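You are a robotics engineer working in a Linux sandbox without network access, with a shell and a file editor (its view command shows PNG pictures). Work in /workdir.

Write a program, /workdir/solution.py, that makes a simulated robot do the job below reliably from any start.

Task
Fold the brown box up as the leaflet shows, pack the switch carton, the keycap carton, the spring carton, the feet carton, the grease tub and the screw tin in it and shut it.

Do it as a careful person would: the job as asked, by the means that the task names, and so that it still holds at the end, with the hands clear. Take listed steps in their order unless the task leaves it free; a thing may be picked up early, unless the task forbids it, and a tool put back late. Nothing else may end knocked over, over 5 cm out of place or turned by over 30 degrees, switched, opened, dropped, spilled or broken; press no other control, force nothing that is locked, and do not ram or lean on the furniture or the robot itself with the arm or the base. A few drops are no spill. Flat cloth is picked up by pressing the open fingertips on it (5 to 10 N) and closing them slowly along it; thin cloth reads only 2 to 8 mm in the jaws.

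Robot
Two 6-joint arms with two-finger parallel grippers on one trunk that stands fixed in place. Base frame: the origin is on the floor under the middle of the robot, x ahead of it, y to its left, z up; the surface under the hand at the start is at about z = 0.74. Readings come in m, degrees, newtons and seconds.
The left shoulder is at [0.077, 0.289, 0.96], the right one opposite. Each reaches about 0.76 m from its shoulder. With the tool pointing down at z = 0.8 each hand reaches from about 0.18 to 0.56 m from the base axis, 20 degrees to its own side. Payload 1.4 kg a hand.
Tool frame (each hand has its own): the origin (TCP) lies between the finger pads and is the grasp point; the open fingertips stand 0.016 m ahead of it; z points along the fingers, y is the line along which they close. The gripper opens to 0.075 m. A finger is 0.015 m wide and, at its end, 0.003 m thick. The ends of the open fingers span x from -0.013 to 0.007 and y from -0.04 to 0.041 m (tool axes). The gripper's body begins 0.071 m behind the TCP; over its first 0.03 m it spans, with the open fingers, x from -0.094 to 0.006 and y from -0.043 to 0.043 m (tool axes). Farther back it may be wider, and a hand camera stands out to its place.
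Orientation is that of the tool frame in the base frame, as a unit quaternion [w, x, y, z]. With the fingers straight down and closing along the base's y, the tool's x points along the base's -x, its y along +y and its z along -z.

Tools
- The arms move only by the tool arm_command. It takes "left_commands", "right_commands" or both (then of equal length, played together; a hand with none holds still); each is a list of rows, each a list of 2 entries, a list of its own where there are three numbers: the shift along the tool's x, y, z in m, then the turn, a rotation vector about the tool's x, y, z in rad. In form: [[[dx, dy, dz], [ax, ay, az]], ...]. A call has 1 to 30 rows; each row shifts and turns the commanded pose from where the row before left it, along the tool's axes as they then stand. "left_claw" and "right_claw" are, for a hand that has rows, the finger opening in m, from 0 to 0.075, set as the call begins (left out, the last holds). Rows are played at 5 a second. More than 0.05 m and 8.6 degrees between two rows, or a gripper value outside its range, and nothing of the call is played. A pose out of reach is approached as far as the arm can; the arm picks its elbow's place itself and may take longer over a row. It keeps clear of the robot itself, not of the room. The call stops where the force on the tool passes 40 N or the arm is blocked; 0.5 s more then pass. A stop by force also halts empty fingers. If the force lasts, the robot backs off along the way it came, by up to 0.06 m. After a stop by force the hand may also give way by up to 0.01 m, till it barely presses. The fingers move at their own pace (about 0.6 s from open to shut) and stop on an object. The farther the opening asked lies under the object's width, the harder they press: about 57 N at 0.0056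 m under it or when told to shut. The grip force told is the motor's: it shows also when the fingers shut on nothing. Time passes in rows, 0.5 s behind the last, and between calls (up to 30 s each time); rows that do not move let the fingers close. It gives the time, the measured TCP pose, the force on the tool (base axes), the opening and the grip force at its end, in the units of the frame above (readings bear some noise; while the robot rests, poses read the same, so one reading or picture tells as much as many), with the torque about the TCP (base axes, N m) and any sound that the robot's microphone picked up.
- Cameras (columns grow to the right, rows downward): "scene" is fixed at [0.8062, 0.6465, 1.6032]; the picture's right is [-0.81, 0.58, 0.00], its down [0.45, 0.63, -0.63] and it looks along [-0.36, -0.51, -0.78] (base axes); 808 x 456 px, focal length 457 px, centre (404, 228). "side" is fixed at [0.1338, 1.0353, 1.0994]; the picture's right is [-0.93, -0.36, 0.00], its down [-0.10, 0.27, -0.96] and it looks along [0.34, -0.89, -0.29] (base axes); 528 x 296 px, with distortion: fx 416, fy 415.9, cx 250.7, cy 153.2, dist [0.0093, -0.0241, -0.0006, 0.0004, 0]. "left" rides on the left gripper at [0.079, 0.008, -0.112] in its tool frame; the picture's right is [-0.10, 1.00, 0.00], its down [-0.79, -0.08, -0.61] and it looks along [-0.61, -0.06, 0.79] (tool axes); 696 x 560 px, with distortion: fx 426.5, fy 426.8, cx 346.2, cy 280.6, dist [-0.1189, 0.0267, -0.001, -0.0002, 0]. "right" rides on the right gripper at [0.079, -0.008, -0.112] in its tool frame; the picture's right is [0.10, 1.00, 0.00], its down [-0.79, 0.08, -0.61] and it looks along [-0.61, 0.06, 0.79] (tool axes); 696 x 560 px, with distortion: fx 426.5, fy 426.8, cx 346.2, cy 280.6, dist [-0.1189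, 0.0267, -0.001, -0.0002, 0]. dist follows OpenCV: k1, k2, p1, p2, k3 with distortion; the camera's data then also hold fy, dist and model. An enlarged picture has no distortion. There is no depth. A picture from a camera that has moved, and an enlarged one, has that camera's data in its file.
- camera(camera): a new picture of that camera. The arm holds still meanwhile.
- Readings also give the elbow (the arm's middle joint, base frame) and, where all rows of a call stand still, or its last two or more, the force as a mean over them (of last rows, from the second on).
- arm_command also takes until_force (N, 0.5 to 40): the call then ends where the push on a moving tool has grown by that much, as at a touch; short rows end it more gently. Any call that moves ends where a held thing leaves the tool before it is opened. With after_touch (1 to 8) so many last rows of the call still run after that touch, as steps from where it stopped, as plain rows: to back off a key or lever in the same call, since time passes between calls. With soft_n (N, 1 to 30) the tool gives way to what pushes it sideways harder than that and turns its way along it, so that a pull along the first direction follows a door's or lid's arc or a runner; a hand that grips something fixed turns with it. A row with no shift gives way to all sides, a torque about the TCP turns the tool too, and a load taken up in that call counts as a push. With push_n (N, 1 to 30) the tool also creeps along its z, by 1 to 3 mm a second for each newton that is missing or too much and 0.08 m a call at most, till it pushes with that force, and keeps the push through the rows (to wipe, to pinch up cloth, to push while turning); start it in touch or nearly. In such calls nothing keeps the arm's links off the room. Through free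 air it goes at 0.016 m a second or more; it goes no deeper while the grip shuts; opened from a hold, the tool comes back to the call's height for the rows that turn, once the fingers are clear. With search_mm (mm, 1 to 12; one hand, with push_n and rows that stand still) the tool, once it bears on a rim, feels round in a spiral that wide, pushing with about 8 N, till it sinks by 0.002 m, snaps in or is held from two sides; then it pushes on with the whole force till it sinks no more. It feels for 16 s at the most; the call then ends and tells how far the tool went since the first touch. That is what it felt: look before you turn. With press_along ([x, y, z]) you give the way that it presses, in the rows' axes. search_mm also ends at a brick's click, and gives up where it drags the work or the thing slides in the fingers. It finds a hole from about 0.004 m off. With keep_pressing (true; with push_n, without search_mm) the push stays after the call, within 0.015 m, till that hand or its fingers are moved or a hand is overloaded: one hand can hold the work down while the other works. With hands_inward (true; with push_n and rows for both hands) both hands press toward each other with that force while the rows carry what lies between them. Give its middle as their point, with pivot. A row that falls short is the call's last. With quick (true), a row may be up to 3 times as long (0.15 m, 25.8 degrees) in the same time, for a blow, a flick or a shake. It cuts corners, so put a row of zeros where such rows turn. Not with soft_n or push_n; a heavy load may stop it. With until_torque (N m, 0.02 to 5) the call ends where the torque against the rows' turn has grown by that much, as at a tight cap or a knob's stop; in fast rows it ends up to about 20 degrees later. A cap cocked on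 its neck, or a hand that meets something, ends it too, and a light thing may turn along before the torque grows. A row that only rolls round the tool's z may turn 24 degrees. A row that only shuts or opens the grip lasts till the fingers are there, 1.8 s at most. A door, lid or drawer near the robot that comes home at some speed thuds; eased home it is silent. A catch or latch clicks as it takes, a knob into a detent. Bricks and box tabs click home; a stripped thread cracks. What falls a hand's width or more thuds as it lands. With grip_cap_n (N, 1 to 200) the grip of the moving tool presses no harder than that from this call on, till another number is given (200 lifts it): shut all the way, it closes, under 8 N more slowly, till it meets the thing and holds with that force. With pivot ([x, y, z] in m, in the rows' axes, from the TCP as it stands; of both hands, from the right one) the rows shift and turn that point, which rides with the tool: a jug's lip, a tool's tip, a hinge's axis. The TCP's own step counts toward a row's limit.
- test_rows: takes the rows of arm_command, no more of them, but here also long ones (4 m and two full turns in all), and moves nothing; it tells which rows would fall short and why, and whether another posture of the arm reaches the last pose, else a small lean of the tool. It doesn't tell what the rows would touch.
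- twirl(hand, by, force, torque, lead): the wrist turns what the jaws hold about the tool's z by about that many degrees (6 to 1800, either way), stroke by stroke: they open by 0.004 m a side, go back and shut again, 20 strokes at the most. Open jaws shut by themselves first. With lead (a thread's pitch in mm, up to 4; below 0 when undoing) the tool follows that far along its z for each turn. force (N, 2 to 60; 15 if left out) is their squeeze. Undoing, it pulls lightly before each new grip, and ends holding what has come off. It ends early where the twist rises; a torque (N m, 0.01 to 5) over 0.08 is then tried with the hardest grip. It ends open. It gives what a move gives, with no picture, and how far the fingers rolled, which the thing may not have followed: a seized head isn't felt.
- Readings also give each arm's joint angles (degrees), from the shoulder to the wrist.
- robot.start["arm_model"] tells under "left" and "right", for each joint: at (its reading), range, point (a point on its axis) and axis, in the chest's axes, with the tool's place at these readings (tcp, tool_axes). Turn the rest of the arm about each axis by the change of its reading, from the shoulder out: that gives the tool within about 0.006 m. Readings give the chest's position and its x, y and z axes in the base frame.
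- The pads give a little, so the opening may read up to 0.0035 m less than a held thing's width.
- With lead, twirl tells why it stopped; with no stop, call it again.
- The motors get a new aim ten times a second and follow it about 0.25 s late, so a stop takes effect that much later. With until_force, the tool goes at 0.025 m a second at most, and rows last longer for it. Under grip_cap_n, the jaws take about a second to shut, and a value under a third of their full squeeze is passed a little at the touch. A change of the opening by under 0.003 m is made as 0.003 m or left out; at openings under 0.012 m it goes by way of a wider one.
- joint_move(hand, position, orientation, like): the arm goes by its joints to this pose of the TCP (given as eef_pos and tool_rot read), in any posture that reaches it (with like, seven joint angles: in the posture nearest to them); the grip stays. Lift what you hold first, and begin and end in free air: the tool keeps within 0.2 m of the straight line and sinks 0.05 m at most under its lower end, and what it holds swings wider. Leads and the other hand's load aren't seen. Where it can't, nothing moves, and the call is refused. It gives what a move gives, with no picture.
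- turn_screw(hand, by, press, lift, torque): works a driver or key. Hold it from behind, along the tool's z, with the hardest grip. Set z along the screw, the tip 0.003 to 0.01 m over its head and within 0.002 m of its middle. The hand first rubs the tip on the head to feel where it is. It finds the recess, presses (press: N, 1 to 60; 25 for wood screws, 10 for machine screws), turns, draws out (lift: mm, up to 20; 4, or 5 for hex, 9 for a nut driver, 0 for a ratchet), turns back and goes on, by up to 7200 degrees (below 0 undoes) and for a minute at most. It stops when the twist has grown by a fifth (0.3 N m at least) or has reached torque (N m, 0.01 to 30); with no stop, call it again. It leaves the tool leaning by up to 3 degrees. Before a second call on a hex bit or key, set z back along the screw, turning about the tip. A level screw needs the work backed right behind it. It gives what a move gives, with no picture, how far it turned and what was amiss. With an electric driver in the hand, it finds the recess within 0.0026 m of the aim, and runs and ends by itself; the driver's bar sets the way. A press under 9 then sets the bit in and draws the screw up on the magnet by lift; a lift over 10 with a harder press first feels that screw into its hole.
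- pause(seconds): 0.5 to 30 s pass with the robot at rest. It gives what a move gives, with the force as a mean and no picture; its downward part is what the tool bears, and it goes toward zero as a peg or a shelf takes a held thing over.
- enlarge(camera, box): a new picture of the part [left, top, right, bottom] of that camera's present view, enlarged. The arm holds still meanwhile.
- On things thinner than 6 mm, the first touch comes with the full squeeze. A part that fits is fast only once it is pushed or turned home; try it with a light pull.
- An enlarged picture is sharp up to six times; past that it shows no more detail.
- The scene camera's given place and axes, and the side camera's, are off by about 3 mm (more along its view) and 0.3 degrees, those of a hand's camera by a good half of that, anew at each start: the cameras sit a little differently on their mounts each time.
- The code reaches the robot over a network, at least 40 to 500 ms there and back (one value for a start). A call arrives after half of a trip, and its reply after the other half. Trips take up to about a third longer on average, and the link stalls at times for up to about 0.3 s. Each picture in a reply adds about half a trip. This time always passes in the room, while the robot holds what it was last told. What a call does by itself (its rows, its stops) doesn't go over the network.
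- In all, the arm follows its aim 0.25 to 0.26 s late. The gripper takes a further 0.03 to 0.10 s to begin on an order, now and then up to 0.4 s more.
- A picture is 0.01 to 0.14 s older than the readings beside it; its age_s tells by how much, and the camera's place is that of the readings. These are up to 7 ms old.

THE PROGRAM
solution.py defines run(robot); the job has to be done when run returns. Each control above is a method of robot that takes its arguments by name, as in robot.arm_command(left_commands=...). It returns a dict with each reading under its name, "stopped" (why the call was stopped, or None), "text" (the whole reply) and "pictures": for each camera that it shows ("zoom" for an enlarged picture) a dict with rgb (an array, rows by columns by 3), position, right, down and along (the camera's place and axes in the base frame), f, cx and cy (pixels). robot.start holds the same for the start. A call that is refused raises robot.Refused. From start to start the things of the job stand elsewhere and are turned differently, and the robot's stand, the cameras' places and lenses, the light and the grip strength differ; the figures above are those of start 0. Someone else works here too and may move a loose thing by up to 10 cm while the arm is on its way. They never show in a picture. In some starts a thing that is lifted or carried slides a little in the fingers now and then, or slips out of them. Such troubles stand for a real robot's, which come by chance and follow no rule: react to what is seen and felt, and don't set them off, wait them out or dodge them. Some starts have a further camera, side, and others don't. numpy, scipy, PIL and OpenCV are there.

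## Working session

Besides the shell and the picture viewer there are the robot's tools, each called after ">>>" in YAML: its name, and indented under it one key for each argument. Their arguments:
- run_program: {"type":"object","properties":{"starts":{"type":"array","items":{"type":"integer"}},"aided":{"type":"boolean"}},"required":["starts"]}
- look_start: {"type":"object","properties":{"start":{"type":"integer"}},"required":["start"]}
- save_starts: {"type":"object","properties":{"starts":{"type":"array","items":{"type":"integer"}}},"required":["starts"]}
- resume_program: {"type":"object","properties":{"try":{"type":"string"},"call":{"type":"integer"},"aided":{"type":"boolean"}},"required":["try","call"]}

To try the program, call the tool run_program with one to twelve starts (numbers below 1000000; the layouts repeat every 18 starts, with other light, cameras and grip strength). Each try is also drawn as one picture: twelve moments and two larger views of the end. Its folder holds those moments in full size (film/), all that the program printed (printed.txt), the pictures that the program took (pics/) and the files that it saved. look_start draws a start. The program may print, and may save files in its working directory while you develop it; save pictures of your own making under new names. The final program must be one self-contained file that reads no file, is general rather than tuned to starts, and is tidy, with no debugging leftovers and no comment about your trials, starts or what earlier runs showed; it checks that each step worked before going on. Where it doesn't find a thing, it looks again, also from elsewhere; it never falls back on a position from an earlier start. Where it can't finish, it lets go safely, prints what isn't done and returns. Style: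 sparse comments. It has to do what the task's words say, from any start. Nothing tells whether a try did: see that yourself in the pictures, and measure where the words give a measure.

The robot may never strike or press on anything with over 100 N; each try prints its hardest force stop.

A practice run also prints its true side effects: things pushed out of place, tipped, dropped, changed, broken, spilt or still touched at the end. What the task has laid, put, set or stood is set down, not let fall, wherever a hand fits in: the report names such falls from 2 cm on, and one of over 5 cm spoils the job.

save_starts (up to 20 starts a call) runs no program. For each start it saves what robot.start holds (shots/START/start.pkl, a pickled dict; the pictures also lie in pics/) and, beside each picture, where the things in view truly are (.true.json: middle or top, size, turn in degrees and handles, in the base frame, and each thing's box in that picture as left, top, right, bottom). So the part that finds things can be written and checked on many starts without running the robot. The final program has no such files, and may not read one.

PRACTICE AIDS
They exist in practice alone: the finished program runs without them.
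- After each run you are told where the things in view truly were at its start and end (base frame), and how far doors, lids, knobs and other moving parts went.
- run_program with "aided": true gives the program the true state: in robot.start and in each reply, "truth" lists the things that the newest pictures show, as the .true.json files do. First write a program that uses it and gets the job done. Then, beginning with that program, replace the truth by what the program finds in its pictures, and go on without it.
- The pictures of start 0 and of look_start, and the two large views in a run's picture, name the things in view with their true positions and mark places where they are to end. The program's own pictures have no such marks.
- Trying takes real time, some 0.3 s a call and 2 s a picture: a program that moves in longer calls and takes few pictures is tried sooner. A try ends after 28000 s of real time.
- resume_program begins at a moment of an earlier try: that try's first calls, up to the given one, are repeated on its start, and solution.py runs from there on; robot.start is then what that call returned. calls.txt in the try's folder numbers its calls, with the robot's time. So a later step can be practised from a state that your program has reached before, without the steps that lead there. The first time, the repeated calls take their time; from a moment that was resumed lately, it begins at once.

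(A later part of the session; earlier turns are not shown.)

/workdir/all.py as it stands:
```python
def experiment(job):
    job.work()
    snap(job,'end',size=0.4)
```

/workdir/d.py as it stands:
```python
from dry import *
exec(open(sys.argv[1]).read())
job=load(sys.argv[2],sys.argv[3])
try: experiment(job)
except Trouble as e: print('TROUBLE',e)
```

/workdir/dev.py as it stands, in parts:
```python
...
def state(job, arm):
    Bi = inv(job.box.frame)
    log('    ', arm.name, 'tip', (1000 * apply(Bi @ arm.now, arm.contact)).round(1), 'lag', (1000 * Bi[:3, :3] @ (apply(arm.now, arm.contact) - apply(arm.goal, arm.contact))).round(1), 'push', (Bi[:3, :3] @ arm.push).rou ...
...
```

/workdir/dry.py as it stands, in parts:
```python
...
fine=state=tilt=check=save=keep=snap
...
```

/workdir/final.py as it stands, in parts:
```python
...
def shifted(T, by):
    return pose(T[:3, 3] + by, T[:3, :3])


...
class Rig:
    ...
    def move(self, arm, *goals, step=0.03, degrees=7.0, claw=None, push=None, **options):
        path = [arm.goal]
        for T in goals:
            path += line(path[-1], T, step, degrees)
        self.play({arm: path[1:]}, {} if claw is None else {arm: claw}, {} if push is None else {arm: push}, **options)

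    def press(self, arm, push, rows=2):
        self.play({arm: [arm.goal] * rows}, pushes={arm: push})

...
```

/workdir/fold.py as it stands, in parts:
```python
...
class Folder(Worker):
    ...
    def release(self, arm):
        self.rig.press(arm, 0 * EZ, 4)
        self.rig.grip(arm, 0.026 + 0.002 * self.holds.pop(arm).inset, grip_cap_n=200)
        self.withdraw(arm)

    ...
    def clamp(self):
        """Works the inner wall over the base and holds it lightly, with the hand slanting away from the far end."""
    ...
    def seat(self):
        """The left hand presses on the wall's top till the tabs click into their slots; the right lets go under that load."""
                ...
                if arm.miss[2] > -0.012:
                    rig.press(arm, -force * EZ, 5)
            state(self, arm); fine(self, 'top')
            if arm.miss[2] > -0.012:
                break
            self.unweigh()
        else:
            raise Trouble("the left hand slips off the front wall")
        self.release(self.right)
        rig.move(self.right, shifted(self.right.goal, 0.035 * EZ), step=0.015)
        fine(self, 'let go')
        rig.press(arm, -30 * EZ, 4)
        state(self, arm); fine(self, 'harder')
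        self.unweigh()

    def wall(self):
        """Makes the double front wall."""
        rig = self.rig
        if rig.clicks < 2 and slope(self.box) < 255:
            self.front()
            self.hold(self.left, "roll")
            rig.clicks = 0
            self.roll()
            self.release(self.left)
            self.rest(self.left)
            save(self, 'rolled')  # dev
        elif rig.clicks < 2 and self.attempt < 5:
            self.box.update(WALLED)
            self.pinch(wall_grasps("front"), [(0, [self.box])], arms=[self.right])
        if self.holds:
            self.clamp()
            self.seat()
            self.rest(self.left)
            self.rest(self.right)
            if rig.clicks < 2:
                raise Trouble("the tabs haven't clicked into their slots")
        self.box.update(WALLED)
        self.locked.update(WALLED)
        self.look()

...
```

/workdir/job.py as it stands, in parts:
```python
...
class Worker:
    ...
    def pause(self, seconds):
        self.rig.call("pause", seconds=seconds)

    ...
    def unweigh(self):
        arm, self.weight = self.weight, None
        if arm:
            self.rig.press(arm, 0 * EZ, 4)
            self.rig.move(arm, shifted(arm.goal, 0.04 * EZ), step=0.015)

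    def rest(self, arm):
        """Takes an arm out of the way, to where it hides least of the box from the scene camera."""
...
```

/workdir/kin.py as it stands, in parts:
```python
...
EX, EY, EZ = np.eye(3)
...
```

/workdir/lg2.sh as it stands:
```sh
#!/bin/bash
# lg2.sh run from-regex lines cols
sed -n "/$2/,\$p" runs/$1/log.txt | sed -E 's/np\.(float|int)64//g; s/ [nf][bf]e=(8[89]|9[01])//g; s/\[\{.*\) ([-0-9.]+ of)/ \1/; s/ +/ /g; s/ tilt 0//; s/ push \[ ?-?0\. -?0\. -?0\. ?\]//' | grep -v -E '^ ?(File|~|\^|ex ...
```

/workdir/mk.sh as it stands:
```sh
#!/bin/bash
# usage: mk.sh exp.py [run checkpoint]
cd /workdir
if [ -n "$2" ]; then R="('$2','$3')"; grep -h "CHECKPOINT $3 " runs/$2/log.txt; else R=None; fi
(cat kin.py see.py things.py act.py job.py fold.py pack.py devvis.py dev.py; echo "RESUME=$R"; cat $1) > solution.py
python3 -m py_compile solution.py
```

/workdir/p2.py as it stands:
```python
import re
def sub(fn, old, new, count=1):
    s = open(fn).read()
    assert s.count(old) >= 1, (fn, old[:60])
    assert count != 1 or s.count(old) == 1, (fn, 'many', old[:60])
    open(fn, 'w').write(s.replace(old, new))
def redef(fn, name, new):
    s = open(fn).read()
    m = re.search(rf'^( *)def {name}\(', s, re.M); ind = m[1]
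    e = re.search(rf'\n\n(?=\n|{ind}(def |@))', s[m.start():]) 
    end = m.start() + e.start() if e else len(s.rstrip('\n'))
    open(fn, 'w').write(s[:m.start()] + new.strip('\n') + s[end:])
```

>>> resume_program:
  try: "096_start45"
  call: 429
  aided: true

```text
start 45: the program ran to its end; ended at 944 s after 42 calls; force stops 0; side effects: none; picture: runs/097_start45/film.png
truly, at the start (base frame, m): brown box middle [0.442, 0.219, 0.741], turned 29.0 degrees; switch carton middle [0.405, -0.07, 0.762], turned -97.0 degrees; brown box inside top [0.441, 0.22, 0.743], turned 29.0 degrees; keycap carton middle [0.49, -0.16, 0.763], turned -97.0 degrees; spring carton middle [0.594, -0.091, 0.761], turned -97.0 degrees; feet carton middle [0.396, -0.149, 0.761], turned -97.0 degrees; grease tub middle [0.499, -0.08, 0.762], turned -97.0 degrees; screw tin middle [0.585, -0.171, 0.761], turned -97.0 degrees; brown box left side middle [0.331, 0.156, 0.741], turned to 0.0 degrees (shut 90.0, open 0.0); brown box left front ear middle [0.384, 0.062, 0.741], turned to -0.0 degrees (shut 90.0, open 0.0); brown box left back ear middle [0.278, 0.25, 0.741], turned to 0.0 degrees (shut 90.0, open 0.0); brown box front wall middle [0.495, 0.125, 0.741], turned to -0.0 degrees (shut 90.0, open 0.0); brown box wall top middle [0.51, 0.099, 0.741], turned to -0.0 degrees (shut 90.0, open 0.0); brown box back wall middle [0.389, 0.313, 0.741], turned to -0.0 degrees (shut 90.0, open 0.0); brown box inner wall middle [0.525, 0.073, 0.741], turned to -0.0 degrees (shut 90.0, open 0.0); brown box left lid wing middle [0.234, 0.348, 0.741], turned to 0.0 degrees (shut 90.0, open 0.0)
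truly, at the end (base frame, m): brown box middle [0.388, 0.119, 0.742], turned 2.0 degrees; switch carton middle [0.443, -0.084, 0.762], turned -95.0 degrees; brown box inside top [0.388, 0.121, 0.743], turned 2.0 degrees; keycap carton middle [0.49, -0.16, 0.763], turned -97.0 degrees; spring carton middle [0.594, -0.091, 0.761], turned -97.0 degrees; feet carton middle [0.396, -0.149, 0.761], turned -97.0 degrees; grease tub middle [0.499, -0.08, 0.762], turned -97.0 degrees; screw tin middle [0.585, -0.171, 0.761], turned -97.0 degrees; brown box left lid wing middle [0.262, 0.329, 0.742], turned to 0.3 degrees (shut 90.0, open 0.0); brown box lid flap middle [0.376, 0.429, 0.742], turned to 0.7 degrees (shut 90.0, open 0.0); brown box lid middle [0.38, 0.33, 0.741], turned to 0.0 degrees (shut 90.0, open 0.0); spare parts board middle [0.495, -0.12, 0.746], turned -97.0 degrees; brown box left back ear middle [0.312, 0.195, 0.769], turned to 88.8 degrees (shut 90.0, open 0.0); brown box wall top middle [0.391, 0.041, 0.795], turned to 83.0 degrees (shut 90.0, open 0.0); brown box back wall middle [0.384, 0.227, 0.742], turned to -0.1 degrees (shut 90.0, open 0.0); brown box left front ear middle [0.319, 0.038, 0.769], turned to 89.6 degrees (shut 90.0, open 0.0)
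truly, parts that move: brown box left side turns from 90 (shut) to 0 (open) degrees: 0 at the start, 0 to 144 on the way, 88.9 at the end; brown box left front ear turns from 90 (shut) to 0 (open) degrees: -0 at the start, -17.9 to 152 on the way, 89.6 at the end; brown box left back ear turns from 90 (shut) to 0 (open) degrees: 0 at the start, -18.1 to 151.4 on the way, 88.8 at the end; brown box front wall turns from 90 (shut) to 0 (open) degrees: -0 at the start, -3.4 to 90.5 on the way, 89.5 at the end; brown box wall top turns from 90 (shut) to 0 (open) degrees: -0 at the start, -0.2 to 83 on the way, 83 at the end; brown box back wall turns from 90 (shut) to 0 (open) degrees: -0 at the start, -1.3 to 11 on the way, -0.1 at the end; brown box inner wall turns from 90 (shut) to 0 (open) degrees: -0 at the start, -0 to 114.7 on the way, 96.1 at the end; brown box left lid wing turns from 90 (shut) to 0 (open) degrees: 0 at the start, 0 to 0.5 on the way, 0.3 at the end
```

```bash
cd /workdir && ./lg2.sh 097_start45 'choose' 30 170
```

```text
choose the front wall right (-40, -11) -38.5 of 9
 right tip [ -6.8 -61.3 19.1] lag [ 5.2 16.7 7.1] push [ 0. 0. -2.] F [ 0.2 -0.6 4.7] open 8.8 grip 56.3
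 right tip [-13.6 -75.4 9.5] lag [-1.6 2.6 -2.5] push [ 0. 0. -2.] F [ 0.6 1.7 -0.2] open 8.4 grip 55.7
[0] in | x 0.3897 y 0.1208 yaw 2.4 z 0.743 tilt 1 front=90 inner=115 rim=65 near=88 far=88
 f 90.2 r 65.2 i 114.7 tab y -75.04 z 1.91 open 8.4 grip 55.7 clicks 0
look 436 0.63/304 err -11.1 -2.2 -0.7 rim=70/65 inner=110/115
choose the top of the front wall left (86, 0, -180, 150) -4.5 of 235
look 439 0.60/290 0.56/69 [-0.1 0.5 -0.5] err -11.1 -2.5 -0.7 rim=70/65 inner=110/114
 left tip [ 83.6 -74.1 52.4] lag [-2.4 1.9 -3.6] push [ 0. 0. -22.] F [-0.2 0.1 23.1] open 0.0 grip 42.5
[1] top | x 0.3884 y 0.1190 yaw 2.3 z 0.742 front=90 inner=102 rim=78 far=89 near=89
 f 89.7 r 78.1 i 102.2 tab y -74.94 z 0.48 open 9.2 grip 10.0 clicks 0
 TEXT 455 heard: click, click
 TEXT 457 right hand out of reach, approached as far as the arm can: row 3 (row 3: the arm would meet the other arm; short by 0.012 m and 0.0 degrees)
[2] let go | x 0.3884 y 0.1190 yaw 2.3 z 0.742 rim=82 inner=98 front=90 far=89 near=89
 f 89.6 r 81.5 i 97.6 tab y -73.73 z 0.10 open 33.2 grip 0.0 clicks 2
 TEXT 459 left hand out of reach, approached as far as the arm can: row 1 (row 1: the arm would meet the other arm; short by 0.006 m and 1.0 degrees)
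 TEXT 460 left hand out of reach, approached as far as the arm can: row 1 (row 1: the arm would meet the other arm; short by 0.008 m and 1.0 degrees)
 left tip [ 83.5 -73.9 51.8] lag [-2.5 2.1 -4.2] push [ 0. 0. -30.] F [-0.6 0.8 24.3] open 0.0 grip 43.0
[3] harder | x 0.3884 y 0.1190 yaw 2.3 z 0.742 rim=83 inner=96 front=90 far=89 near=89
 f 89.6 r 82.9 i 96.3 tab y -73.80 z -0.08 open 33.2 grip 0.1 clicks 2
[4] rested | x 0.3881 y 0.1193 yaw 2.2 z 0.742 tuck=1 rim=83
[5] later | x 0.3881 y 0.1193 yaw 2.2 z 0.742 tuck=1 rim=83
```

```bash
cd /workdir && cat > e1.py <<'E'
from p2 import *
sub('fold.py','''        self.release(self.right)
        rig.move(self.right, shifted(self.right.goal, 0.035 * EZ), step=0.015)
        fine(self, 'let go')
        rig.press(arm, -30 * EZ, 4)
        state(self, arm); fine(self, 'harder')
        self.unweigh()
''','''        stiff = rig.clicks < 2
        self.release(self.right)
        fine(self, 'let go')
        if stiff:
            rig.press(arm, -32 * EZ, 4)
            state(self, arm); fine(self, 'harder')
        self.rest(arm)
        rig.move(self.right, shifted(self.right.goal, 0.035 * EZ), step=0.015)
        self.rest(self.right)
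''')
sub('fold.py','''            self.seat()
            self.rest(self.left)
            self.rest(self.right)
''','''            self.seat()
''')
E
python3 e1.py; export OMP_NUM_THREADS=1; cat > t82.py <<'E'
def experiment(job):
    job.clamp(); job.seat()
E
for s in 48 42 40 45; do python3 d.py t82.py 096_start$s rolled 2>&1 | tail -2; done; cat > exp.py <<'E'
def experiment(job):
    job.clamp(); job.seat()
    fine(job,'rested'); job.pause(20); fine(job,'later')
E
./mk.sh exp.py 096_start45 rolled
```

```text
      route left 18 rows, direct 17 0.3 s
      route right 47 rows, direct 46 0.8 s
      route left 18 rows, direct 17 0.3 s
      route right 48 rows, direct 47 0.9 s
      route left 18 rows, direct 17 0.3 s
      route right 47 rows, direct 46 0.9 s
      route left 18 rows, direct 17 0.3 s
      route right 15 rows, direct 14 0.3 s
CHECKPOINT rolled call 429
```

>>> resume_program:
  try: "096_start45"
  call: 429
  aided: true

```text
start 45: the program ran to its end; ended at 939 s after 40 calls; force stops 0; side effects: none; picture: runs/098_start45/film.png
truly, at the start (base frame, m): brown box middle [0.442, 0.219, 0.741], turned 29.0 degrees; switch carton middle [0.405, -0.07, 0.762], turned -97.0 degrees; brown box inside top [0.441, 0.22, 0.743], turned 29.0 degrees; keycap carton middle [0.49, -0.16, 0.763], turned -97.0 degrees; spring carton middle [0.594, -0.091, 0.761], turned -97.0 degrees; feet carton middle [0.396, -0.149, 0.761], turned -97.0 degrees; grease tub middle [0.499, -0.08, 0.762], turned -97.0 degrees; screw tin middle [0.585, -0.171, 0.761], turned -97.0 degrees; brown box left side middle [0.331, 0.156, 0.741], turned to 0.0 degrees (shut 90.0, open 0.0); brown box left front ear middle [0.384, 0.062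, 0.741], turned to -0.0 degrees (shut 90.0, open 0.0); brown box left back ear middle [0.278, 0.25, 0.741], turned to 0.0 degrees (shut 90.0, open 0.0); brown box front wall middle [0.495, 0.125, 0.741], turned to -0.0 degrees (shut 90.0, open 0.0); brown box wall top middle [0.51, 0.099, 0.741], turned to -0.0 degrees (shut 90.0, open 0.0); brown box back wall middle [0.389, 0.313, 0.741], turned to -0.0 degrees (shut 90.0, open 0.0); brown box inner wall middle [0.525, 0.073, 0.741], turned to -0.0 degrees (shut 90.0, open 0.0); brown box left lid wing middle [0.234, 0.348, 0.741], turned to 0.0 degrees (shut 90.0, open 0.0)
truly, at the end (base frame, m): brown box middle [0.389, 0.118, 0.742], turned 2.0 degrees; switch carton middle [0.443, -0.084, 0.762], turned -95.0 degrees; brown box inside top [0.389, 0.12, 0.743], turned 2.0 degrees; keycap carton middle [0.49, -0.16, 0.763], turned -97.0 degrees; spring carton middle [0.594, -0.091, 0.761], turned -97.0 degrees; feet carton middle [0.396, -0.149, 0.761], turned -97.0 degrees; grease tub middle [0.499, -0.08, 0.762], turned -97.0 degrees; screw tin middle [0.585, -0.171, 0.761], turned -97.0 degrees; brown box left lid wing middle [0.263, 0.328, 0.742], turned to 0.3 degrees (shut 90.0, open 0.0); brown box lid flap middle [0.377, 0.427, 0.742], turned to 0.7 degrees (shut 90.0, open 0.0); brown box lid middle [0.381, 0.329, 0.741], turned to 0.0 degrees (shut 90.0, open 0.0); brown box left back ear middle [0.313, 0.194, 0.768], turned to 88.8 degrees (shut 90.0, open 0.0); spare parts board middle [0.495, -0.12, 0.746], turned -97.0 degrees; brown box back wall middle [0.385, 0.226, 0.742], turned to -0.0 degrees (shut 90.0, open 0.0); brown box wall top middle [0.392, 0.039, 0.795], turned to 89.2 degrees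 (shut 90.0, open 0.0); brown box right lid wing middle [0.498, 0.337, 0.742], turned to 0.8 degrees (shut 90.0, open 0.0)
truly, parts that move: brown box left side turns from 90 (shut) to 0 (open) degrees: 0 at the start, 0 to 91.6 on the way, 89.2 at the end; brown box left front ear turns from 90 (shut) to 0 (open) degrees: -0 at the start, -0 to 91.2 on the way, 89.6 at the end; brown box left back ear turns from 90 (shut) to 0 (open) degrees: 0 at the start, 0 to 88.9 on the way, 88.8 at the end; brown box front wall turns from 90 (shut) to 0 (open) degrees: -0 at the start, -0 to 90.4 on the way, 89.5 at the end; brown box wall top turns from 90 (shut) to 0 (open) degrees: -0 at the start, -0 to 89.2 on the way, 89.2 at the end; brown box back wall turns from 90 (shut) to 0 (open) degrees: -0 at the start, -0 to -0 on the way, -0 at the end; brown box inner wall turns from 90 (shut) to 0 (open) degrees: -0 at the start, -0 to 115 on the way, 90.1 at the end; brown box left lid wing turns from 90 (shut) to 0 (open) degrees: 0 at the start, 0 to 0.3 on the way, 0.3 at the end
```

```bash
cd /workdir && ./lg2.sh 098_start45 'top of' 30 170
```

```text
choose the top of the front wall left (86, 0, -180, 150) -4.5 of 234
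look 439 0.67/290 0.67/69 [-1.7 0.4 0. ] err -10.9 -2.6 -0.5 rim=70/65 inner=110/115
 left tip [ 82. -72.7 53.8] lag [-4. 3.3 -2.2] push [ 0. 0. -22.] F [-0.6 0.9 22.1] open 0.0 grip 42.5
[1] top | x 0.3889 y 0.1185 yaw 2.3 z 0.742 front=90 inner=104 rim=76 far=89 near=89
 f 89.8 r 76.5 i 103.8 tab y -74.98 z 0.66 open 9.2 grip 9.9 clicks 0
 TEXT 455 heard: click, click
[2] let go | x 0.3887 y 0.1185 yaw 2.4 z 0.742 rim=84 inner=95 front=90 far=89 near=89
 f 89.5 r 84.4 i 94.8 tab y -73.78 z -0.24 open 33.2 grip 0.1 clicks 2
 left tip [ 78.8 -71. 45.5] lag [ -7.2 5. -10.5] push [ 0. 0. -32.] F [ 0.9 0.4 32.1] open 0.0 grip 42.1
[3] harder | x 0.3887 y 0.1183 yaw 2.4 z 0.742 rim=89 inner=90 front=90 far=89 near=89
 f 89.7 r 89.1 i 90.1 tab y -73.74 z -0.84 open 33.2 grip 0.0 clicks 2
[4] rested | x 0.3891 y 0.1178 yaw 2.2 z 0.742 tuck=1 rim=89
[5] later | x 0.3891 y 0.1178 yaw 2.2 z 0.742 tuck=1 rim=89 far wing=1
```

```bash
cd /workdir && ./mk.sh all.py
```

```text
(no output)
```

>>> run_program:
  starts: [42,48,43,44,52,53,55,56]
  aided: true

```text
start 42: the program ran to its end; ended at 1875 s after 847 calls; force stops 0; side effects: none; picture: runs/099_start42/film.png
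truly, at the start (base frame, m): brown box middle [0.49, 0.214, 0.741], turned -26.0 degrees; switch carton middle [0.378, -0.094, 0.762], turned -89.0 degrees; brown box inside top [0.49, 0.215, 0.743], turned -26.0 degrees; keycap carton middle [0.475, -0.172, 0.763], turned -89.0 degrees; spring carton middle [0.568, -0.09, 0.761], turned -89.0 degrees; feet carton middle [0.38, -0.174, 0.761], turned -89.0 degrees; grease tub middle [0.473, -0.092, 0.762], turned -89.0 degrees; screw tin middle [0.57, -0.17, 0.761], turned -89.0 degrees; brown box left front ear middle [0.327, 0.173, 0.741], turned to -0.0 degrees (shut 90.0, open 0.0); brown box inner wall middle [0.416, 0.063, 0.741], turned to -0.0 degrees (shut 90.0, open 0.0); brown box wall top middle [0.429, 0.09, 0.741], turned to -0.0 degrees (shut 90.0, open 0.0); brown box front wall middle [0.442, 0.116, 0.741], turned to -0.0 degrees (shut 90.0, open 0.0); brown box left side middle [0.374, 0.27, 0.741], turned to 0.0 degrees (shut 90.0, open 0.0); brown box right front ear middle [0.557, 0.061, 0.741], turned to -0.0 degrees (shut 90.0, open 0.0); spare parts board middle [0.474, -0.132, 0.746], turned -89.0 degrees; brown box left back ear middle [0.422, 0.366, 0.741], turned to 0.0 degrees (shut 90.0, open 0.0)
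truly, at the end (base frame, m): brown box middle [0.397, 0.104, 0.741], turned -5.0 degrees; switch carton middle [0.436, 0.131, 0.753], turned -95.0 degrees; brown box inside top [0.397, 0.106, 0.743], turned -5.0 degrees; keycap carton middle [0.34, 0.149, 0.754], turned -95.0 degrees; spring carton middle [0.392, 0.137, 0.752], turned -97.0 degrees; feet carton middle [0.34, 0.084, 0.752], turned 175.0 degrees; grease tub middle [0.438, 0.072, 0.753], turned -3.0 degrees; screw tin middle [0.391, 0.08, 0.752], turned -168.0 degrees; brown box left back ear middle [0.332, 0.189, 0.768], turned to 89.7 degrees (shut 90.0, open 0.0); spare parts board middle [0.474, -0.132, 0.746], turned -89.0 degrees; brown box back wall middle [0.404, 0.186, 0.768], turned to 87.7 degrees (shut 90.0, open 0.0); brown box wall top middle [0.389, 0.026, 0.795], turned to 87.4 degrees (shut 90.0, open 0.0); brown box left front ear middle [0.317, 0.032, 0.768], turned to 89.6 degrees (shut 90.0, open 0.0); brown box front wall middle [0.389, 0.022, 0.768], turned to 89.5 degrees (shut 90.0, open 0.0); brown box inner wall middle [0.39, 0.03, 0.769], turned to 91.9 degrees (shut 90.0, open 0.0); brown box lid flap middle [0.39, 0.034, 0.771], turned to 86.9 degrees (shut 90.0, open 0.0)
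truly, parts that move: brown box left front ear turns from 90 (shut) to 0 (open) degrees: -0 at the start, -19.6 to 152 on the way, 89.6 at the end; brown box inner wall turns from 90 (shut) to 0 (open) degrees: -0 at the start, -0 to 111.5 on the way, 91.9 at the end; brown box wall top turns from 90 (shut) to 0 (open) degrees: -0 at the start, -0.2 to 98.4 on the way, 87.4 at the end; brown box front wall turns from 90 (shut) to 0 (open) degrees: -0 at the start, -2.9 to 90.5 on the way, 89.5 at the end; brown box left side turns from 90 (shut) to 0 (open) degrees: 0 at the start, 0 to 144.7 on the way, 89.5 at the end; brown box right front ear turns from 90 (shut) to 0 (open) degrees: -0 at the start, -32.3 to 148.8 on the way, 89.6 at the end; brown box left back ear turns from 90 (shut) to 0 (open) degrees: 0 at the start, -19.9 to 151 on the way, 89.7 at the end; brown box left lid wing turns from 90 (shut) to 0 (open) degrees: 0 at the start, 0 to 149.2 on the way, 88 at the end
The box is folded, packed and shut.

start 48: the program ran to its end; ended at 1976 s after 873 calls; force stops 0; side effects: none; picture: runs/099_start48/film.png
truly, at the start (base frame, m): brown box middle [0.419, 0.158, 0.741], turned 0.0 degrees; switch carton middle [0.383, -0.087, 0.762], turned -89.0 degrees; brown box inside top [0.419, 0.16, 0.743], turned 0.0 degrees; keycap carton middle [0.479, -0.165, 0.763], turned -89.0 degrees; spring carton middle [0.573, -0.084, 0.761], turned -89.0 degrees; feet carton middle [0.384, -0.167, 0.761], turned -89.0 degrees; grease tub middle [0.478, -0.085, 0.762], turned -89.0 degrees; screw tin middle [0.574, -0.164, 0.761], turned -89.0 degrees; brown box left side middle [0.291, 0.159, 0.741], turned to 0.0 degrees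 (shut 90.0, open 0.0); brown box left back ear middle [0.292, 0.266, 0.741], turned to 0.0 degrees (shut 90.0, open 0.0); brown box back wall middle [0.42, 0.266, 0.741], turned to -0.0 degrees (shut 90.0, open 0.0); brown box left front ear middle [0.291, 0.051, 0.741], turned to -0.0 degrees (shut 90.0, open 0.0); brown box front wall middle [0.419, 0.05, 0.741], turned to -0.0 degrees (shut 90.0, open 0.0); brown box wall top middle [0.419, 0.02, 0.741], turned to -0.0 degrees (shut 90.0, open 0.0); brown box inner wall middle [0.419, -0.009, 0.741], turned to -0.0 degrees (shut 90.0, open 0.0); brown box right side middle [0.548, 0.158, 0.741], turned to 0.0 degrees (shut 90.0, open 0.0)
truly, at the end (base frame, m): brown box middle [0.377, 0.101, 0.741], turned -3.0 degrees; switch carton middle [0.423, 0.138, 0.753], turned -92.0 degrees; brown box inside top [0.377, 0.103, 0.743], turned -3.0 degrees; keycap carton middle [0.321, 0.145, 0.754], turned -94.0 degrees; spring carton middle [0.38, 0.132, 0.752], turned -94.0 degrees; feet carton middle [0.323, 0.077, 0.752], turned -93.0 degrees; grease tub middle [0.422, 0.073, 0.753], turned -91.0 degrees; screw tin middle [0.376, 0.078, 0.752], turned -153.0 degrees; brown box left back ear middle [0.309, 0.184, 0.768], turned to 89.7 degrees (shut 90.0, open 0.0); brown box back wall middle [0.382, 0.184, 0.768], turned to 87.6 degrees (shut 90.0, open 0.0); brown box wall top middle [0.372, 0.023, 0.795], turned to 88.9 degrees (shut 90.0, open 0.0); spare parts board middle [0.478, -0.125, 0.746], turned -89.0 degrees; brown box left front ear middle [0.3, 0.028, 0.768], turned to 89.6 degrees (shut 90.0, open 0.0); brown box front wall middle [0.372, 0.02, 0.768], turned to 89.5 degrees (shut 90.0, open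 0.0); brown box lid flap middle [0.372, 0.031, 0.774], turned to 87.9 degrees (shut 90.0, open 0.0); brown box inner wall middle [0.372, 0.027, 0.769], turned to 90.3 degrees (shut 90.0, open 0.0)
truly, parts that move: brown box left side turns from 90 (shut) to 0 (open) degrees: 0 at the start, 0 to 144.1 on the way, 89.6 at the end; brown box left back ear turns from 90 (shut) to 0 (open) degrees: 0 at the start, -18.4 to 151.3 on the way, 89.7 at the end; brown box back wall turns from 90 (shut) to 0 (open) degrees: -0 at the start, -0.7 to 90.5 on the way, 87.6 at the end; brown box left front ear turns from 90 (shut) to 0 (open) degrees: -0 at the start, -18.1 to 151.1 on the way, 89.6 at the end; brown box front wall turns from 90 (shut) to 0 (open) degrees: -0 at the start, -3.7 to 90.5 on the way, 89.5 at the end; brown box wall top turns from 90 (shut) to 0 (open) degrees: -0 at the start, -0.2 to 98.5 on the way, 88.9 at the end; brown box inner wall turns from 90 (shut) to 0 (open) degrees: -0 at the start, -0 to 113.9 on the way, 90.3 at the end; brown box right side turns from 90 (shut) to 0 (open) degrees: 0 at the start, 0 to 147.5 on the way, 89.7 at the end
The box is folded, packed and shut.

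start 43: the program ran to its end; ended at 1859 s after 864 calls; force stops 0; side effects: none; picture: runs/099_start43/film.png
truly, at the start (base frame, m): brown box middle [0.472, 0.15, 0.741], turned 8.0 degrees; switch carton middle [0.354, -0.114, 0.762], turned -83.0 degrees; brown box inside top [0.472, 0.152, 0.743], turned 8.0 degrees; keycap carton middle [0.458, -0.183, 0.763], turned -83.0 degrees; spring carton middle [0.543, -0.092, 0.761], turned -83.0 degrees; feet carton middle [0.364, -0.194, 0.761], turned -83.0 degrees; grease tub middle [0.449, -0.103, 0.762], turned -83.0 degrees; screw tin middle [0.552, -0.172, 0.761], turned -83.0 degrees; brown box left side middle [0.345, 0.132, 0.741], turned to 0.0 degrees (shut 90.0, open 0.0); brown box left front ear middle [0.36, 0.026, 0.741], turned to -0.0 degrees (shut 90.0, open 0.0); brown box left back ear middle [0.33, 0.239, 0.741], turned to 0.0 degrees (shut 90.0, open 0.0); brown box front wall middle [0.487, 0.043, 0.741], turned to -0.0 degrees (shut 90.0, open 0.0); brown box back wall middle [0.457, 0.257, 0.741], turned to -0.0 degrees (shut 90.0, open 0.0); brown box wall top middle [0.491, 0.013, 0.741], turned to -0.0 degrees (shut 90.0, open 0.0); brown box left lid wing middle [0.326, 0.346, 0.741], turned to 0.0 degrees (shut 90.0, open 0.0); brown box inner wall middle [0.495, -0.016, 0.741], turned to -0.0 degrees (shut 90.0, open 0.0)
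truly, at the end (base frame, m): brown box middle [0.395, 0.1, 0.741], turned -6.0 degrees; switch carton middle [0.445, 0.136, 0.753], turned -96.0 degrees; brown box inside top [0.395, 0.102, 0.743], turned -6.0 degrees; keycap carton middle [0.342, 0.148, 0.754], turned -96.0 degrees; spring carton middle [0.396, 0.146, 0.752], turned -95.0 degrees; feet carton middle [0.344, 0.082, 0.752], turned 174.0 degrees; grease tub middle [0.436, 0.066, 0.753], turned 2.0 degrees; screw tin middle [0.393, 0.073, 0.752], turned -160.0 degrees; spare parts board middle [0.454, -0.143, 0.746], turned -83.0 degrees; brown box left back ear middle [0.331, 0.186, 0.768], turned to 89.7 degrees (shut 90.0, open 0.0); brown box back wall middle [0.403, 0.183, 0.768], turned to 87.6 degrees (shut 90.0, open 0.0); brown box wall top middle [0.387, 0.022, 0.795], turned to 86.8 degrees (shut 90.0, open 0.0); brown box left front ear middle [0.315, 0.03, 0.768], turned to 89.6 degrees (shut 90.0, open 0.0); brown box front wall middle [0.386, 0.019, 0.768], turned to 89.5 degrees (shut 90.0, open 0.0); brown box lid flap middle [0.387, 0.03, 0.774], turned to 87.9 degrees (shut 90.0, open 0.0); brown box inner wall middle [0.387, 0.026, 0.769], turned to 92.4 degrees (shut 90.0, open 0.0)
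truly, parts that move: brown box left side turns from 90 (shut) to 0 (open) degrees: 0 at the start, 0 to 146.6 on the way, 89.6 at the end; brown box left front ear turns from 90 (shut) to 0 (open) degrees: -0 at the start, -24.8 to 151.7 on the way, 89.6 at the end; brown box left back ear turns from 90 (shut) to 0 (open) degrees: 0 at the start, -25.1 to 151 on the way, 89.7 at the end; brown box front wall turns from 90 (shut) to 0 (open) degrees: -0 at the start, -2.6 to 90.6 on the way, 89.5 at the end; brown box back wall turns from 90 (shut) to 0 (open) degrees: -0 at the start, -0.7 to 90.5 on the way, 87.6 at the end; brown box wall top turns from 90 (shut) to 0 (open) degrees: -0 at the start, -0.2 to 97.2 on the way, 86.8 at the end; brown box left lid wing turns from 90 (shut) to 0 (open) degrees: 0 at the start, 0 to 149.4 on the way, 88.2 at the end; brown box inner wall turns from 90 (shut) to 0 (open) degrees: -0 at the start, -0 to 111.9 on the way, 92.4 at the end
Trouble raising the sides: a move was stopped: stopped in row 8 (left hand): the held thing left the tool; the commanded pose is now the measured one.
The box is folded, packed and shut.

start 44: the program ran to its end; ended at 1836 s after 1016 calls; force stops 1, the hardest at 40 N; side effects: none; picture: runs/099_start44/film.png
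truly, at the start (base frame, m): brown box middle [0.481, 0.199, 0.741], turned 18.0 degrees; switch carton middle [0.391, -0.085, 0.762], turned -86.0 degrees; brown box inside top [0.481, 0.2, 0.743], turned 18.0 degrees; keycap carton middle [0.492, -0.158, 0.763], turned -86.0 degrees; spring carton middle [0.581, -0.072, 0.761], turned -86.0 degrees; feet carton middle [0.397, -0.165, 0.761], turned -86.0 degrees; grease tub middle [0.486, -0.078, 0.762], turned -86.0 degrees; screw tin middle [0.586, -0.151, 0.761], turned -86.0 degrees; brown box left side middle [0.359, 0.159, 0.741], turned to 0.0 degrees (shut 90.0, open 0.0); brown box left front ear middle [0.393, 0.057, 0.741], turned to -0.0 degrees (shut 90.0, open 0.0); brown box left back ear middle [0.326, 0.261, 0.741], turned to 0.0 degrees (shut 90.0, open 0.0); brown box front wall middle [0.515, 0.096, 0.741], turned to -0.0 degrees (shut 90.0, open 0.0); brown box wall top middle [0.524, 0.067, 0.741], turned to -0.0 degrees (shut 90.0, open 0.0); brown box inner wall middle [0.533, 0.039, 0.741], turned to -0.0 degrees (shut 90.0, open 0.0); brown box back wall middle [0.448, 0.302, 0.741], turned to -0.0 degrees (shut 90.0, open 0.0); brown box left lid wing middle [0.303, 0.366, 0.741], turned to 0.0 degrees (shut 90.0, open 0.0)
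truly, at the end (base frame, m): brown box middle [0.381, 0.097, 0.741], turned -5.0 degrees; switch carton middle [0.43, 0.134, 0.753], turned -96.0 degrees; brown box inside top [0.381, 0.099, 0.743], turned -5.0 degrees; keycap carton middle [0.322, 0.139, 0.754], turned -95.0 degrees; spring carton middle [0.383, 0.131, 0.752], turned -94.0 degrees; feet carton middle [0.326, 0.075, 0.752], turned 176.0 degrees; grease tub middle [0.424, 0.067, 0.753], turned 1.0 degrees; screw tin middle [0.382, 0.066, 0.752], turned -164.0 degrees; brown box left back ear middle [0.316, 0.181, 0.768], turned to 89.7 degrees (shut 90.0, open 0.0); brown box back wall middle [0.389, 0.179, 0.768], turned to 87.6 degrees (shut 90.0, open 0.0); brown box wall top middle [0.374, 0.019, 0.795], turned to 88.1 degrees (shut 90.0, open 0.0); spare parts board middle [0.489, -0.118, 0.746], turned -86.0 degrees; brown box left front ear middle [0.302, 0.025, 0.768], turned to 89.6 degrees (shut 90.0, open 0.0); brown box front wall middle [0.374, 0.015, 0.768], turned to 89.5 degrees (shut 90.0, open 0.0); brown box inner wall middle [0.374, 0.023, 0.769], turned to 91.1 degrees (shut 90.0, open 0.0); brown box lid flap middle [0.375, 0.027, 0.773], turned to 87.5 degrees (shut 90.0, open 0.0)
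truly, parts that move: brown box left side turns from 90 (shut) to 0 (open) degrees: 0 at the start, 0 to 143.6 on the way, 89.7 at the end; brown box left front ear turns from 90 (shut) to 0 (open) degrees: -0 at the start, -16.7 to 151.3 on the way, 89.6 at the end; brown box left back ear turns from 90 (shut) to 0 (open) degrees: 0 at the start, -16.9 to 151.6 on the way, 89.7 at the end; brown box front wall turns from 90 (shut) to 0 (open) degrees: -0 at the start, -2.2 to 90.6 on the way, 89.5 at the end; brown box wall top turns from 90 (shut) to 0 (open) degrees: -0 at the start, -1.9 to 98.6 on the way, 88.1 at the end; brown box inner wall turns from 90 (shut) to 0 (open) degrees: -0 at the start, -0 to 109 on the way, 91.1 at the end; brown box back wall turns from 90 (shut) to 0 (open) degrees: -0 at the start, -1.8 to 90.5 on the way, 87.6 at the end; brown box left lid wing turns from 90 (shut) to 0 (open) degrees: 0 at the start, 0 to 148.9 on the way, 88.2 at the end
Trouble raising the sides: a move was stopped: stopped in row 3 (left hand): the force on the tool passed its limit at 40 N (the readings are from after the stop); the commanded pose is now the measured one.
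Trouble making the front wall: the tabs haven't clicked into their slots.
Trouble packing the switch carton: a move was stopped: stopped in row 7 (right hand): the held thing left the tool; the commanded pose is now the measured one.
The box is folded, packed and shut.

start 52: the program ran to its end; ended at 1654 s after 885 calls; force stops 0; side effects: none; picture: runs/099_start52/film.png
truly, at the start (base frame, m): brown box middle [0.484, 0.184, 0.741], turned 6.0 degrees; switch carton middle [0.36, -0.099, 0.762], turned -86.0 degrees; brown box inside top [0.483, 0.186, 0.743], turned 6.0 degrees; keycap carton middle [0.461, -0.172, 0.763], turned -86.0 degrees; spring carton middle [0.55, -0.086, 0.761], turned -86.0 degrees; feet carton middle [0.366, -0.179, 0.761], turned -86.0 degrees; grease tub middle [0.455, -0.092, 0.762], turned -86.0 degrees; screw tin middle [0.556, -0.165, 0.761], turned -86.0 degrees; brown box left front ear middle [0.368, 0.063, 0.741], turned to -0.0 degrees (shut 90.0, open 0.0); brown box left side middle [0.356, 0.17, 0.741], turned to 0.0 degrees (shut 90.0, open 0.0); brown box left back ear middle [0.345, 0.277, 0.741], turned to 0.0 degrees (shut 90.0, open 0.0); brown box front wall middle [0.495, 0.076, 0.741], turned to -0.0 degrees (shut 90.0, open 0.0); brown box wall top middle [0.498, 0.046, 0.741], turned to -0.0 degrees (shut 90.0, open 0.0); brown box inner wall middle [0.501, 0.017, 0.741], turned to -0.0 degrees (shut 90.0, open 0.0); spare parts board middle [0.458, -0.132, 0.746], turned -86.0 degrees; brown box back wall middle [0.472, 0.292, 0.741], turned to -0.0 degrees (shut 90.0, open 0.0)
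truly, at the end (base frame, m): brown box middle [0.389, 0.102, 0.741], turned -3.0 degrees; switch carton middle [0.431, 0.128, 0.753], turned -93.0 degrees; brown box inside top [0.39, 0.104, 0.743], turned -3.0 degrees; keycap carton middle [0.334, 0.143, 0.754], turned -94.0 degrees; spring carton middle [0.383, 0.145, 0.752], turned -94.0 degrees; feet carton middle [0.34, 0.081, 0.752], turned 177.0 degrees; grease tub middle [0.435, 0.07, 0.753], turned 1.0 degrees; screw tin middle [0.386, 0.079, 0.752], turned -163.0 degrees; spare parts board middle [0.458, -0.132, 0.746], turned -86.0 degrees; brown box wall top middle [0.385, 0.023, 0.795], turned to 84.5 degrees (shut 90.0, open 0.0); brown box left front ear middle [0.313, 0.027, 0.768], turned to 89.6 degrees (shut 90.0, open 0.0); brown box front wall middle [0.385, 0.02, 0.768], turned to 89.5 degrees (shut 90.0, open 0.0); brown box inner wall middle [0.386, 0.027, 0.769], turned to 94.7 degrees (shut 90.0, open 0.0); brown box lid flap middle [0.386, 0.032, 0.773], turned to 87.7 degrees (shut 90.0, open 0.0); brown box right front ear middle [0.458, 0.02, 0.768], turned to 89.6 degrees (shut 90.0, open 0.0); brown box lid middle [0.39, 0.109, 0.795], turned to 92.0 degrees (shut 90.0, open 0.0)
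truly, parts that move: brown box left front ear turns from 90 (shut) to 0 (open) degrees: -0 at the start, -27.8 to 151.6 on the way, 89.6 at the end; brown box left side turns from 90 (shut) to 0 (open) degrees: 0 at the start, 0 to 147.8 on the way, 89 at the end; brown box left back ear turns from 90 (shut) to 0 (open) degrees: 0 at the start, -27.8 to 151.4 on the way, 90.6 at the end; brown box front wall turns from 90 (shut) to 0 (open) degrees: -0 at the start, -2.8 to 90.6 on the way, 89.5 at the end; brown box wall top turns from 90 (shut) to 0 (open) degrees: -0 at the start, -0.2 to 97 on the way, 84.5 at the end; brown box inner wall turns from 90 (shut) to 0 (open) degrees: -0 at the start, -0 to 113.6 on the way, 94.7 at the end; brown box back wall turns from 90 (shut) to 0 (open) degrees: -0 at the start, -0.7 to 90.5 on the way, 87.6 at the end; brown box left lid wing turns from 90 (shut) to 0 (open) degrees: 0 at the start, 0 to 149.1 on the way, 88.3 at the end
The box is folded, packed and shut.

start 53: the program ran to its end; ended at 1636 s after 889 calls; force stops 0; side effects: none; picture: runs/099_start53/film.png
truly, at the start (base frame, m): brown box middle [0.453, 0.213, 0.741], turned 24.0 degrees; switch carton middle [0.379, -0.091, 0.762], turned -87.0 degrees; brown box inside top [0.452, 0.214, 0.743], turned 24.0 degrees; keycap carton middle [0.478, -0.166, 0.763], turned -87.0 degrees; spring carton middle [0.568, -0.082, 0.761], turned -87.0 degrees; feet carton middle [0.383, -0.171, 0.761], turned -87.0 degrees; grease tub middle [0.473, -0.087, 0.762], turned -87.0 degrees; screw tin middle [0.572, -0.162, 0.761], turned -87.0 degrees; brown box left front ear middle [0.38, 0.062, 0.741], turned to -0.0 degrees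 (shut 90.0, open 0.0); brown box left side middle [0.336, 0.16, 0.741], turned to 0.0 degrees (shut 90.0, open 0.0); brown box front wall middle [0.497, 0.114, 0.741], turned to -0.0 degrees (shut 90.0, open 0.0); brown box left back ear middle [0.292, 0.259, 0.741], turned to 0.0 degrees (shut 90.0, open 0.0); brown box wall top middle [0.509, 0.087, 0.741], turned to -0.0 degrees (shut 90.0, open 0.0); brown box inner wall middle [0.521, 0.06, 0.741], turned to -0.0 degrees (shut 90.0, open 0.0); brown box back wall middle [0.408, 0.312, 0.741], turned to -0.0 degrees (shut 90.0, open 0.0); spare parts board middle [0.475, -0.126, 0.746], turned -87.0 degrees
truly, at the end (base frame, m): brown box middle [0.394, 0.102, 0.741], turned -6.0 degrees; switch carton middle [0.443, 0.136, 0.753], turned -96.0 degrees; brown box inside top [0.395, 0.104, 0.743], turned -6.0 degrees; keycap carton middle [0.339, 0.148, 0.754], turned -96.0 degrees; spring carton middle [0.394, 0.136, 0.752], turned -96.0 degrees; feet carton middle [0.34, 0.082, 0.752], turned 174.0 degrees; grease tub middle [0.436, 0.066, 0.753], turned -7.0 degrees; screw tin middle [0.392, 0.074, 0.752], turned -167.0 degrees; brown box left lid wing middle [0.298, 0.115, 0.778], turned to 88.1 degrees (shut 90.0, open 0.0); brown box left side middle [0.293, 0.112, 0.768], turned to 89.6 degrees (shut 90.0, open 0.0); brown box left back ear middle [0.33, 0.187, 0.768], turned to 89.6 degrees (shut 90.0, open 0.0); brown box lid middle [0.395, 0.109, 0.798], turned to 89.8 degrees (shut 90.0, open 0.0); brown box left front ear middle [0.315, 0.031, 0.768], turned to 89.6 degrees (shut 90.0, open 0.0); brown box back wall middle [0.403, 0.184, 0.768], turned to 87.4 degrees (shut 90.0, open 0.0); brown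 box wall top middle [0.387, 0.024, 0.795], turned to 87.0 degrees (shut 90.0, open 0.0); brown box lid flap middle [0.388, 0.032, 0.78], turned to 89.5 degrees (shut 90.0, open 0.0)
truly, parts that move: brown box left front ear turns from 90 (shut) to 0 (open) degrees: -0 at the start, -16.7 to 151.3 on the way, 89.6 at the end; brown box left side turns from 90 (shut) to 0 (open) degrees: 0 at the start, 0 to 143.6 on the way, 89.6 at the end; brown box front wall turns from 90 (shut) to 0 (open) degrees: -0 at the start, -3.3 to 90.6 on the way, 89.5 at the end; brown box left back ear turns from 90 (shut) to 0 (open) degrees: 0 at the start, -17 to 151.5 on the way, 89.6 at the end; brown box wall top turns from 90 (shut) to 0 (open) degrees: -0 at the start, -0.2 to 98.4 on the way, 87 at the end; brown box inner wall turns from 90 (shut) to 0 (open) degrees: -0 at the start, -0.5 to 109.9 on the way, 92.2 at the end; brown box back wall turns from 90 (shut) to 0 (open) degrees: -0 at the start, -1.7 to 90.5 on the way, 87.4 at the end; brown box left lid wing turns from 90 (shut) to 0 (open) degrees: 0 at the start, 0 to 148.8 on the way, 88.1 at the end
Trouble packing the grease tub: the grease tub was missed.
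The box is folded, packed and shut.

start 55: the program ran to its end; ended at 1715 s after 892 calls; force stops 0; side effects: none; picture: runs/099_start55/film.png
truly, at the start (base frame, m): brown box middle [0.431, 0.214, 0.741], turned 27.0 degrees; switch carton middle [0.36, -0.087, 0.762], turned -93.0 degrees; brown box inside top [0.43, 0.215, 0.743], turned 27.0 degrees; keycap carton middle [0.452, -0.171, 0.763], turned -93.0 degrees; spring carton middle [0.55, -0.095, 0.761], turned -93.0 degrees; feet carton middle [0.357, -0.166, 0.761], turned -93.0 degrees; grease tub middle [0.455, -0.091, 0.762], turned -93.0 degrees; screw tin middle [0.547, -0.175, 0.761], turned -93.0 degrees; brown box left side middle [0.317, 0.156, 0.741], turned to 0.0 degrees (shut 90.0, open 0.0); brown box left front ear middle [0.365, 0.06, 0.741], turned to -0.0 degrees (shut 90.0, open 0.0); spare parts board middle [0.453, -0.131, 0.746], turned -93.0 degrees; brown box left back ear middle [0.268, 0.252, 0.741], turned to 0.0 degrees (shut 90.0, open 0.0); brown box front wall middle [0.48, 0.117, 0.741], turned to -0.0 degrees (shut 90.0, open 0.0); brown box wall top middle [0.493, 0.091, 0.741], turned to -0.0 degrees (shut 90.0, open 0.0); brown box inner wall middle [0.507, 0.064, 0.741], turned to -0.0 degrees (shut 90.0, open 0.0); brown box back wall middle [0.382, 0.31, 0.741], turned to -0.0 degrees (shut 90.0, open 0.0)
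truly, at the end (base frame, m): brown box middle [0.382, 0.107, 0.741], turned -4.0 degrees; switch carton middle [0.424, 0.136, 0.753], turned -94.0 degrees; brown box inside top [0.382, 0.108, 0.743], turned -4.0 degrees; keycap carton middle [0.326, 0.148, 0.754], turned -93.0 degrees; spring carton middle [0.375, 0.154, 0.752], turned -96.0 degrees; feet carton middle [0.327, 0.087, 0.752], turned 174.0 degrees; grease tub middle [0.425, 0.079, 0.753], turned -4.0 degrees; screw tin middle [0.381, 0.083, 0.752], turned -173.0 degrees; spare parts board middle [0.453, -0.131, 0.746], turned -93.0 degrees; brown box wall top middle [0.377, 0.028, 0.795], turned to 85.8 degrees (shut 90.0, open 0.0); brown box left front ear middle [0.304, 0.034, 0.768], turned to 89.6 degrees (shut 90.0, open 0.0); brown box front wall middle [0.376, 0.025, 0.768], turned to 89.5 degrees (shut 90.0, open 0.0); brown box lid flap middle [0.377, 0.037, 0.775], turned to 88.1 degrees (shut 90.0, open 0.0); brown box inner wall middle [0.377, 0.032, 0.769], turned to 93.4 degrees (shut 90.0, open 0.0); brown box right front ear middle [0.449, 0.023, 0.768], turned to 89.6 degrees (shut 90.0, open 0.0); brown box lid middle [0.383, 0.114, 0.796], turned to 91.6 degrees (shut 90.0, open 0.0)
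truly, parts that move: brown box left side turns from 90 (shut) to 0 (open) degrees: 0 at the start, 0 to 145.5 on the way, 89.1 at the end; brown box left front ear turns from 90 (shut) to 0 (open) degrees: -0 at the start, -21.8 to 151.3 on the way, 89.6 at the end; brown box left back ear turns from 90 (shut) to 0 (open) degrees: 0 at the start, -22.1 to 151.4 on the way, 89.7 at the end; brown box front wall turns from 90 (shut) to 0 (open) degrees: -0 at the start, -3.1 to 91 on the way, 89.5 at the end; brown box wall top turns from 90 (shut) to 0 (open) degrees: -0 at the start, -0.5 to 93.1 on the way, 85.8 at the end; brown box inner wall turns from 90 (shut) to 0 (open) degrees: -0 at the start, -1.3 to 112.6 on the way, 93.4 at the end; brown box back wall turns from 90 (shut) to 0 (open) degrees: -0 at the start, -0.8 to 90.5 on the way, 87.6 at the end; brown box lid turns from 90 (shut) to 0 (open) degrees: -0 at the start, -0.6 to 94.3 on the way, 91.6 at the end
Trouble setting the switch carton down: the box doesn't look as expected.
Trouble setting the switch carton down: the box doesn't look as expected.
Trouble packing the grease tub: the grease tub was missed.
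The box is folded, packed and shut.

start 56: the program ran to its end; ended at 1651 s after 906 calls; force stops 0; side effects: none; picture: runs/099_start56/film.png
truly, at the start (base frame, m): brown box middle [0.454, 0.204, 0.741], turned -6.0 degrees; switch carton middle [0.387, -0.074, 0.762], turned -93.0 degrees; brown box inside top [0.454, 0.206, 0.743], turned -6.0 degrees; keycap carton middle [0.477, -0.16, 0.763], turned -93.0 degrees; spring carton middle [0.576, -0.086, 0.761], turned -93.0 degrees; feet carton middle [0.382, -0.154, 0.761], turned -93.0 degrees; grease tub middle [0.481, -0.08, 0.762], turned -93.0 degrees; screw tin middle [0.571, -0.165, 0.761], turned -93.0 degrees; brown box left front ear middle [0.315, 0.111, 0.741], turned to -0.0 degrees (shut 90.0, open 0.0); brown box left side middle [0.326, 0.218, 0.741], turned to 0.0 degrees (shut 90.0, open 0.0); brown box front wall middle [0.443, 0.097, 0.741], turned to -0.0 degrees (shut 90.0, open 0.0); brown box wall top middle [0.439, 0.067, 0.741], turned to -0.0 degrees (shut 90.0, open 0.0); brown box inner wall middle [0.436, 0.038, 0.741], turned to -0.0 degrees (shut 90.0, open 0.0); brown box left back ear middle [0.338, 0.325, 0.741], turned to 0.0 degrees (shut 90.0, open 0.0); brown box back wall middle [0.465, 0.312, 0.741], turned to -0.0 degrees (shut 90.0, open 0.0); brown box right front ear middle [0.57, 0.084, 0.741], turned to -0.0 degrees (shut 90.0, open 0.0)
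truly, at the end (base frame, m): brown box middle [0.378, 0.106, 0.741], turned -4.0 degrees; switch carton middle [0.42, 0.135, 0.753], turned -93.0 degrees; brown box inside top [0.378, 0.108, 0.743], turned -4.0 degrees; keycap carton middle [0.323, 0.152, 0.754], turned -94.0 degrees; spring carton middle [0.373, 0.139, 0.752], turned -94.0 degrees; feet carton middle [0.322, 0.086, 0.752], turned 177.0 degrees; grease tub middle [0.42, 0.073, 0.753], turned -10.0 degrees; screw tin middle [0.378, 0.081, 0.752], turned -158.0 degrees; brown box left lid wing middle [0.28, 0.116, 0.775], turned to 88.1 degrees (shut 90.0, open 0.0); brown box left side middle [0.276, 0.113, 0.768], turned to 89.7 degrees (shut 90.0, open 0.0); brown box left back ear middle [0.311, 0.189, 0.768], turned to 89.5 degrees (shut 90.0, open 0.0); brown box lid middle [0.378, 0.113, 0.796], turned to 91.5 degrees (shut 90.0, open 0.0); brown box left front ear middle [0.3, 0.033, 0.768], turned to 89.6 degrees (shut 90.0, open 0.0); brown box back wall middle [0.384, 0.188, 0.768], turned to 87.6 degrees (shut 90.0, open 0.0); brown box wall top middle [0.372, 0.028, 0.795], turned to 86.1 degrees (shut 90.0, open 0.0); brown box lid flap middle [0.373, 0.036, 0.775], turned to 88.1 degrees (shut 90.0, open 0.0)
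truly, parts that move: brown box left front ear turns from 90 (shut) to 0 (open) degrees: -0 at the start, -19.4 to 151.8 on the way, 89.6 at the end; brown box left side turns from 90 (shut) to 0 (open) degrees: 0 at the start, 0 to 144.6 on the way, 89.7 at the end; brown box front wall turns from 90 (shut) to 0 (open) degrees: -0 at the start, -1 to 90.7 on the way, 89.5 at the end; brown box wall top turns from 90 (shut) to 0 (open) degrees: -0 at the start, -0.2 to 94.4 on the way, 86.1 at the end; brown box inner wall turns from 90 (shut) to 0 (open) degrees: -0 at the start, -0.3 to 113 on the way, 93.1 at the end; brown box left back ear turns from 90 (shut) to 0 (open) degrees: 0 at the start, -19.7 to 151.4 on the way, 89.5 at the end; brown box back wall turns from 90 (shut) to 0 (open) degrees: -0 at the start, -1 to 90.5 on the way, 87.6 at the end; brown box right front ear turns from 90 (shut) to 0 (open) degrees: -0 at the start, -32.9 to 152.4 on the way, 89.6 at the end
Trouble raising the sides: a move was stopped: stopped in row 8 (left hand): the held thing left the tool; the commanded pose is now the measured one.
The box is folded, packed and shut.
```

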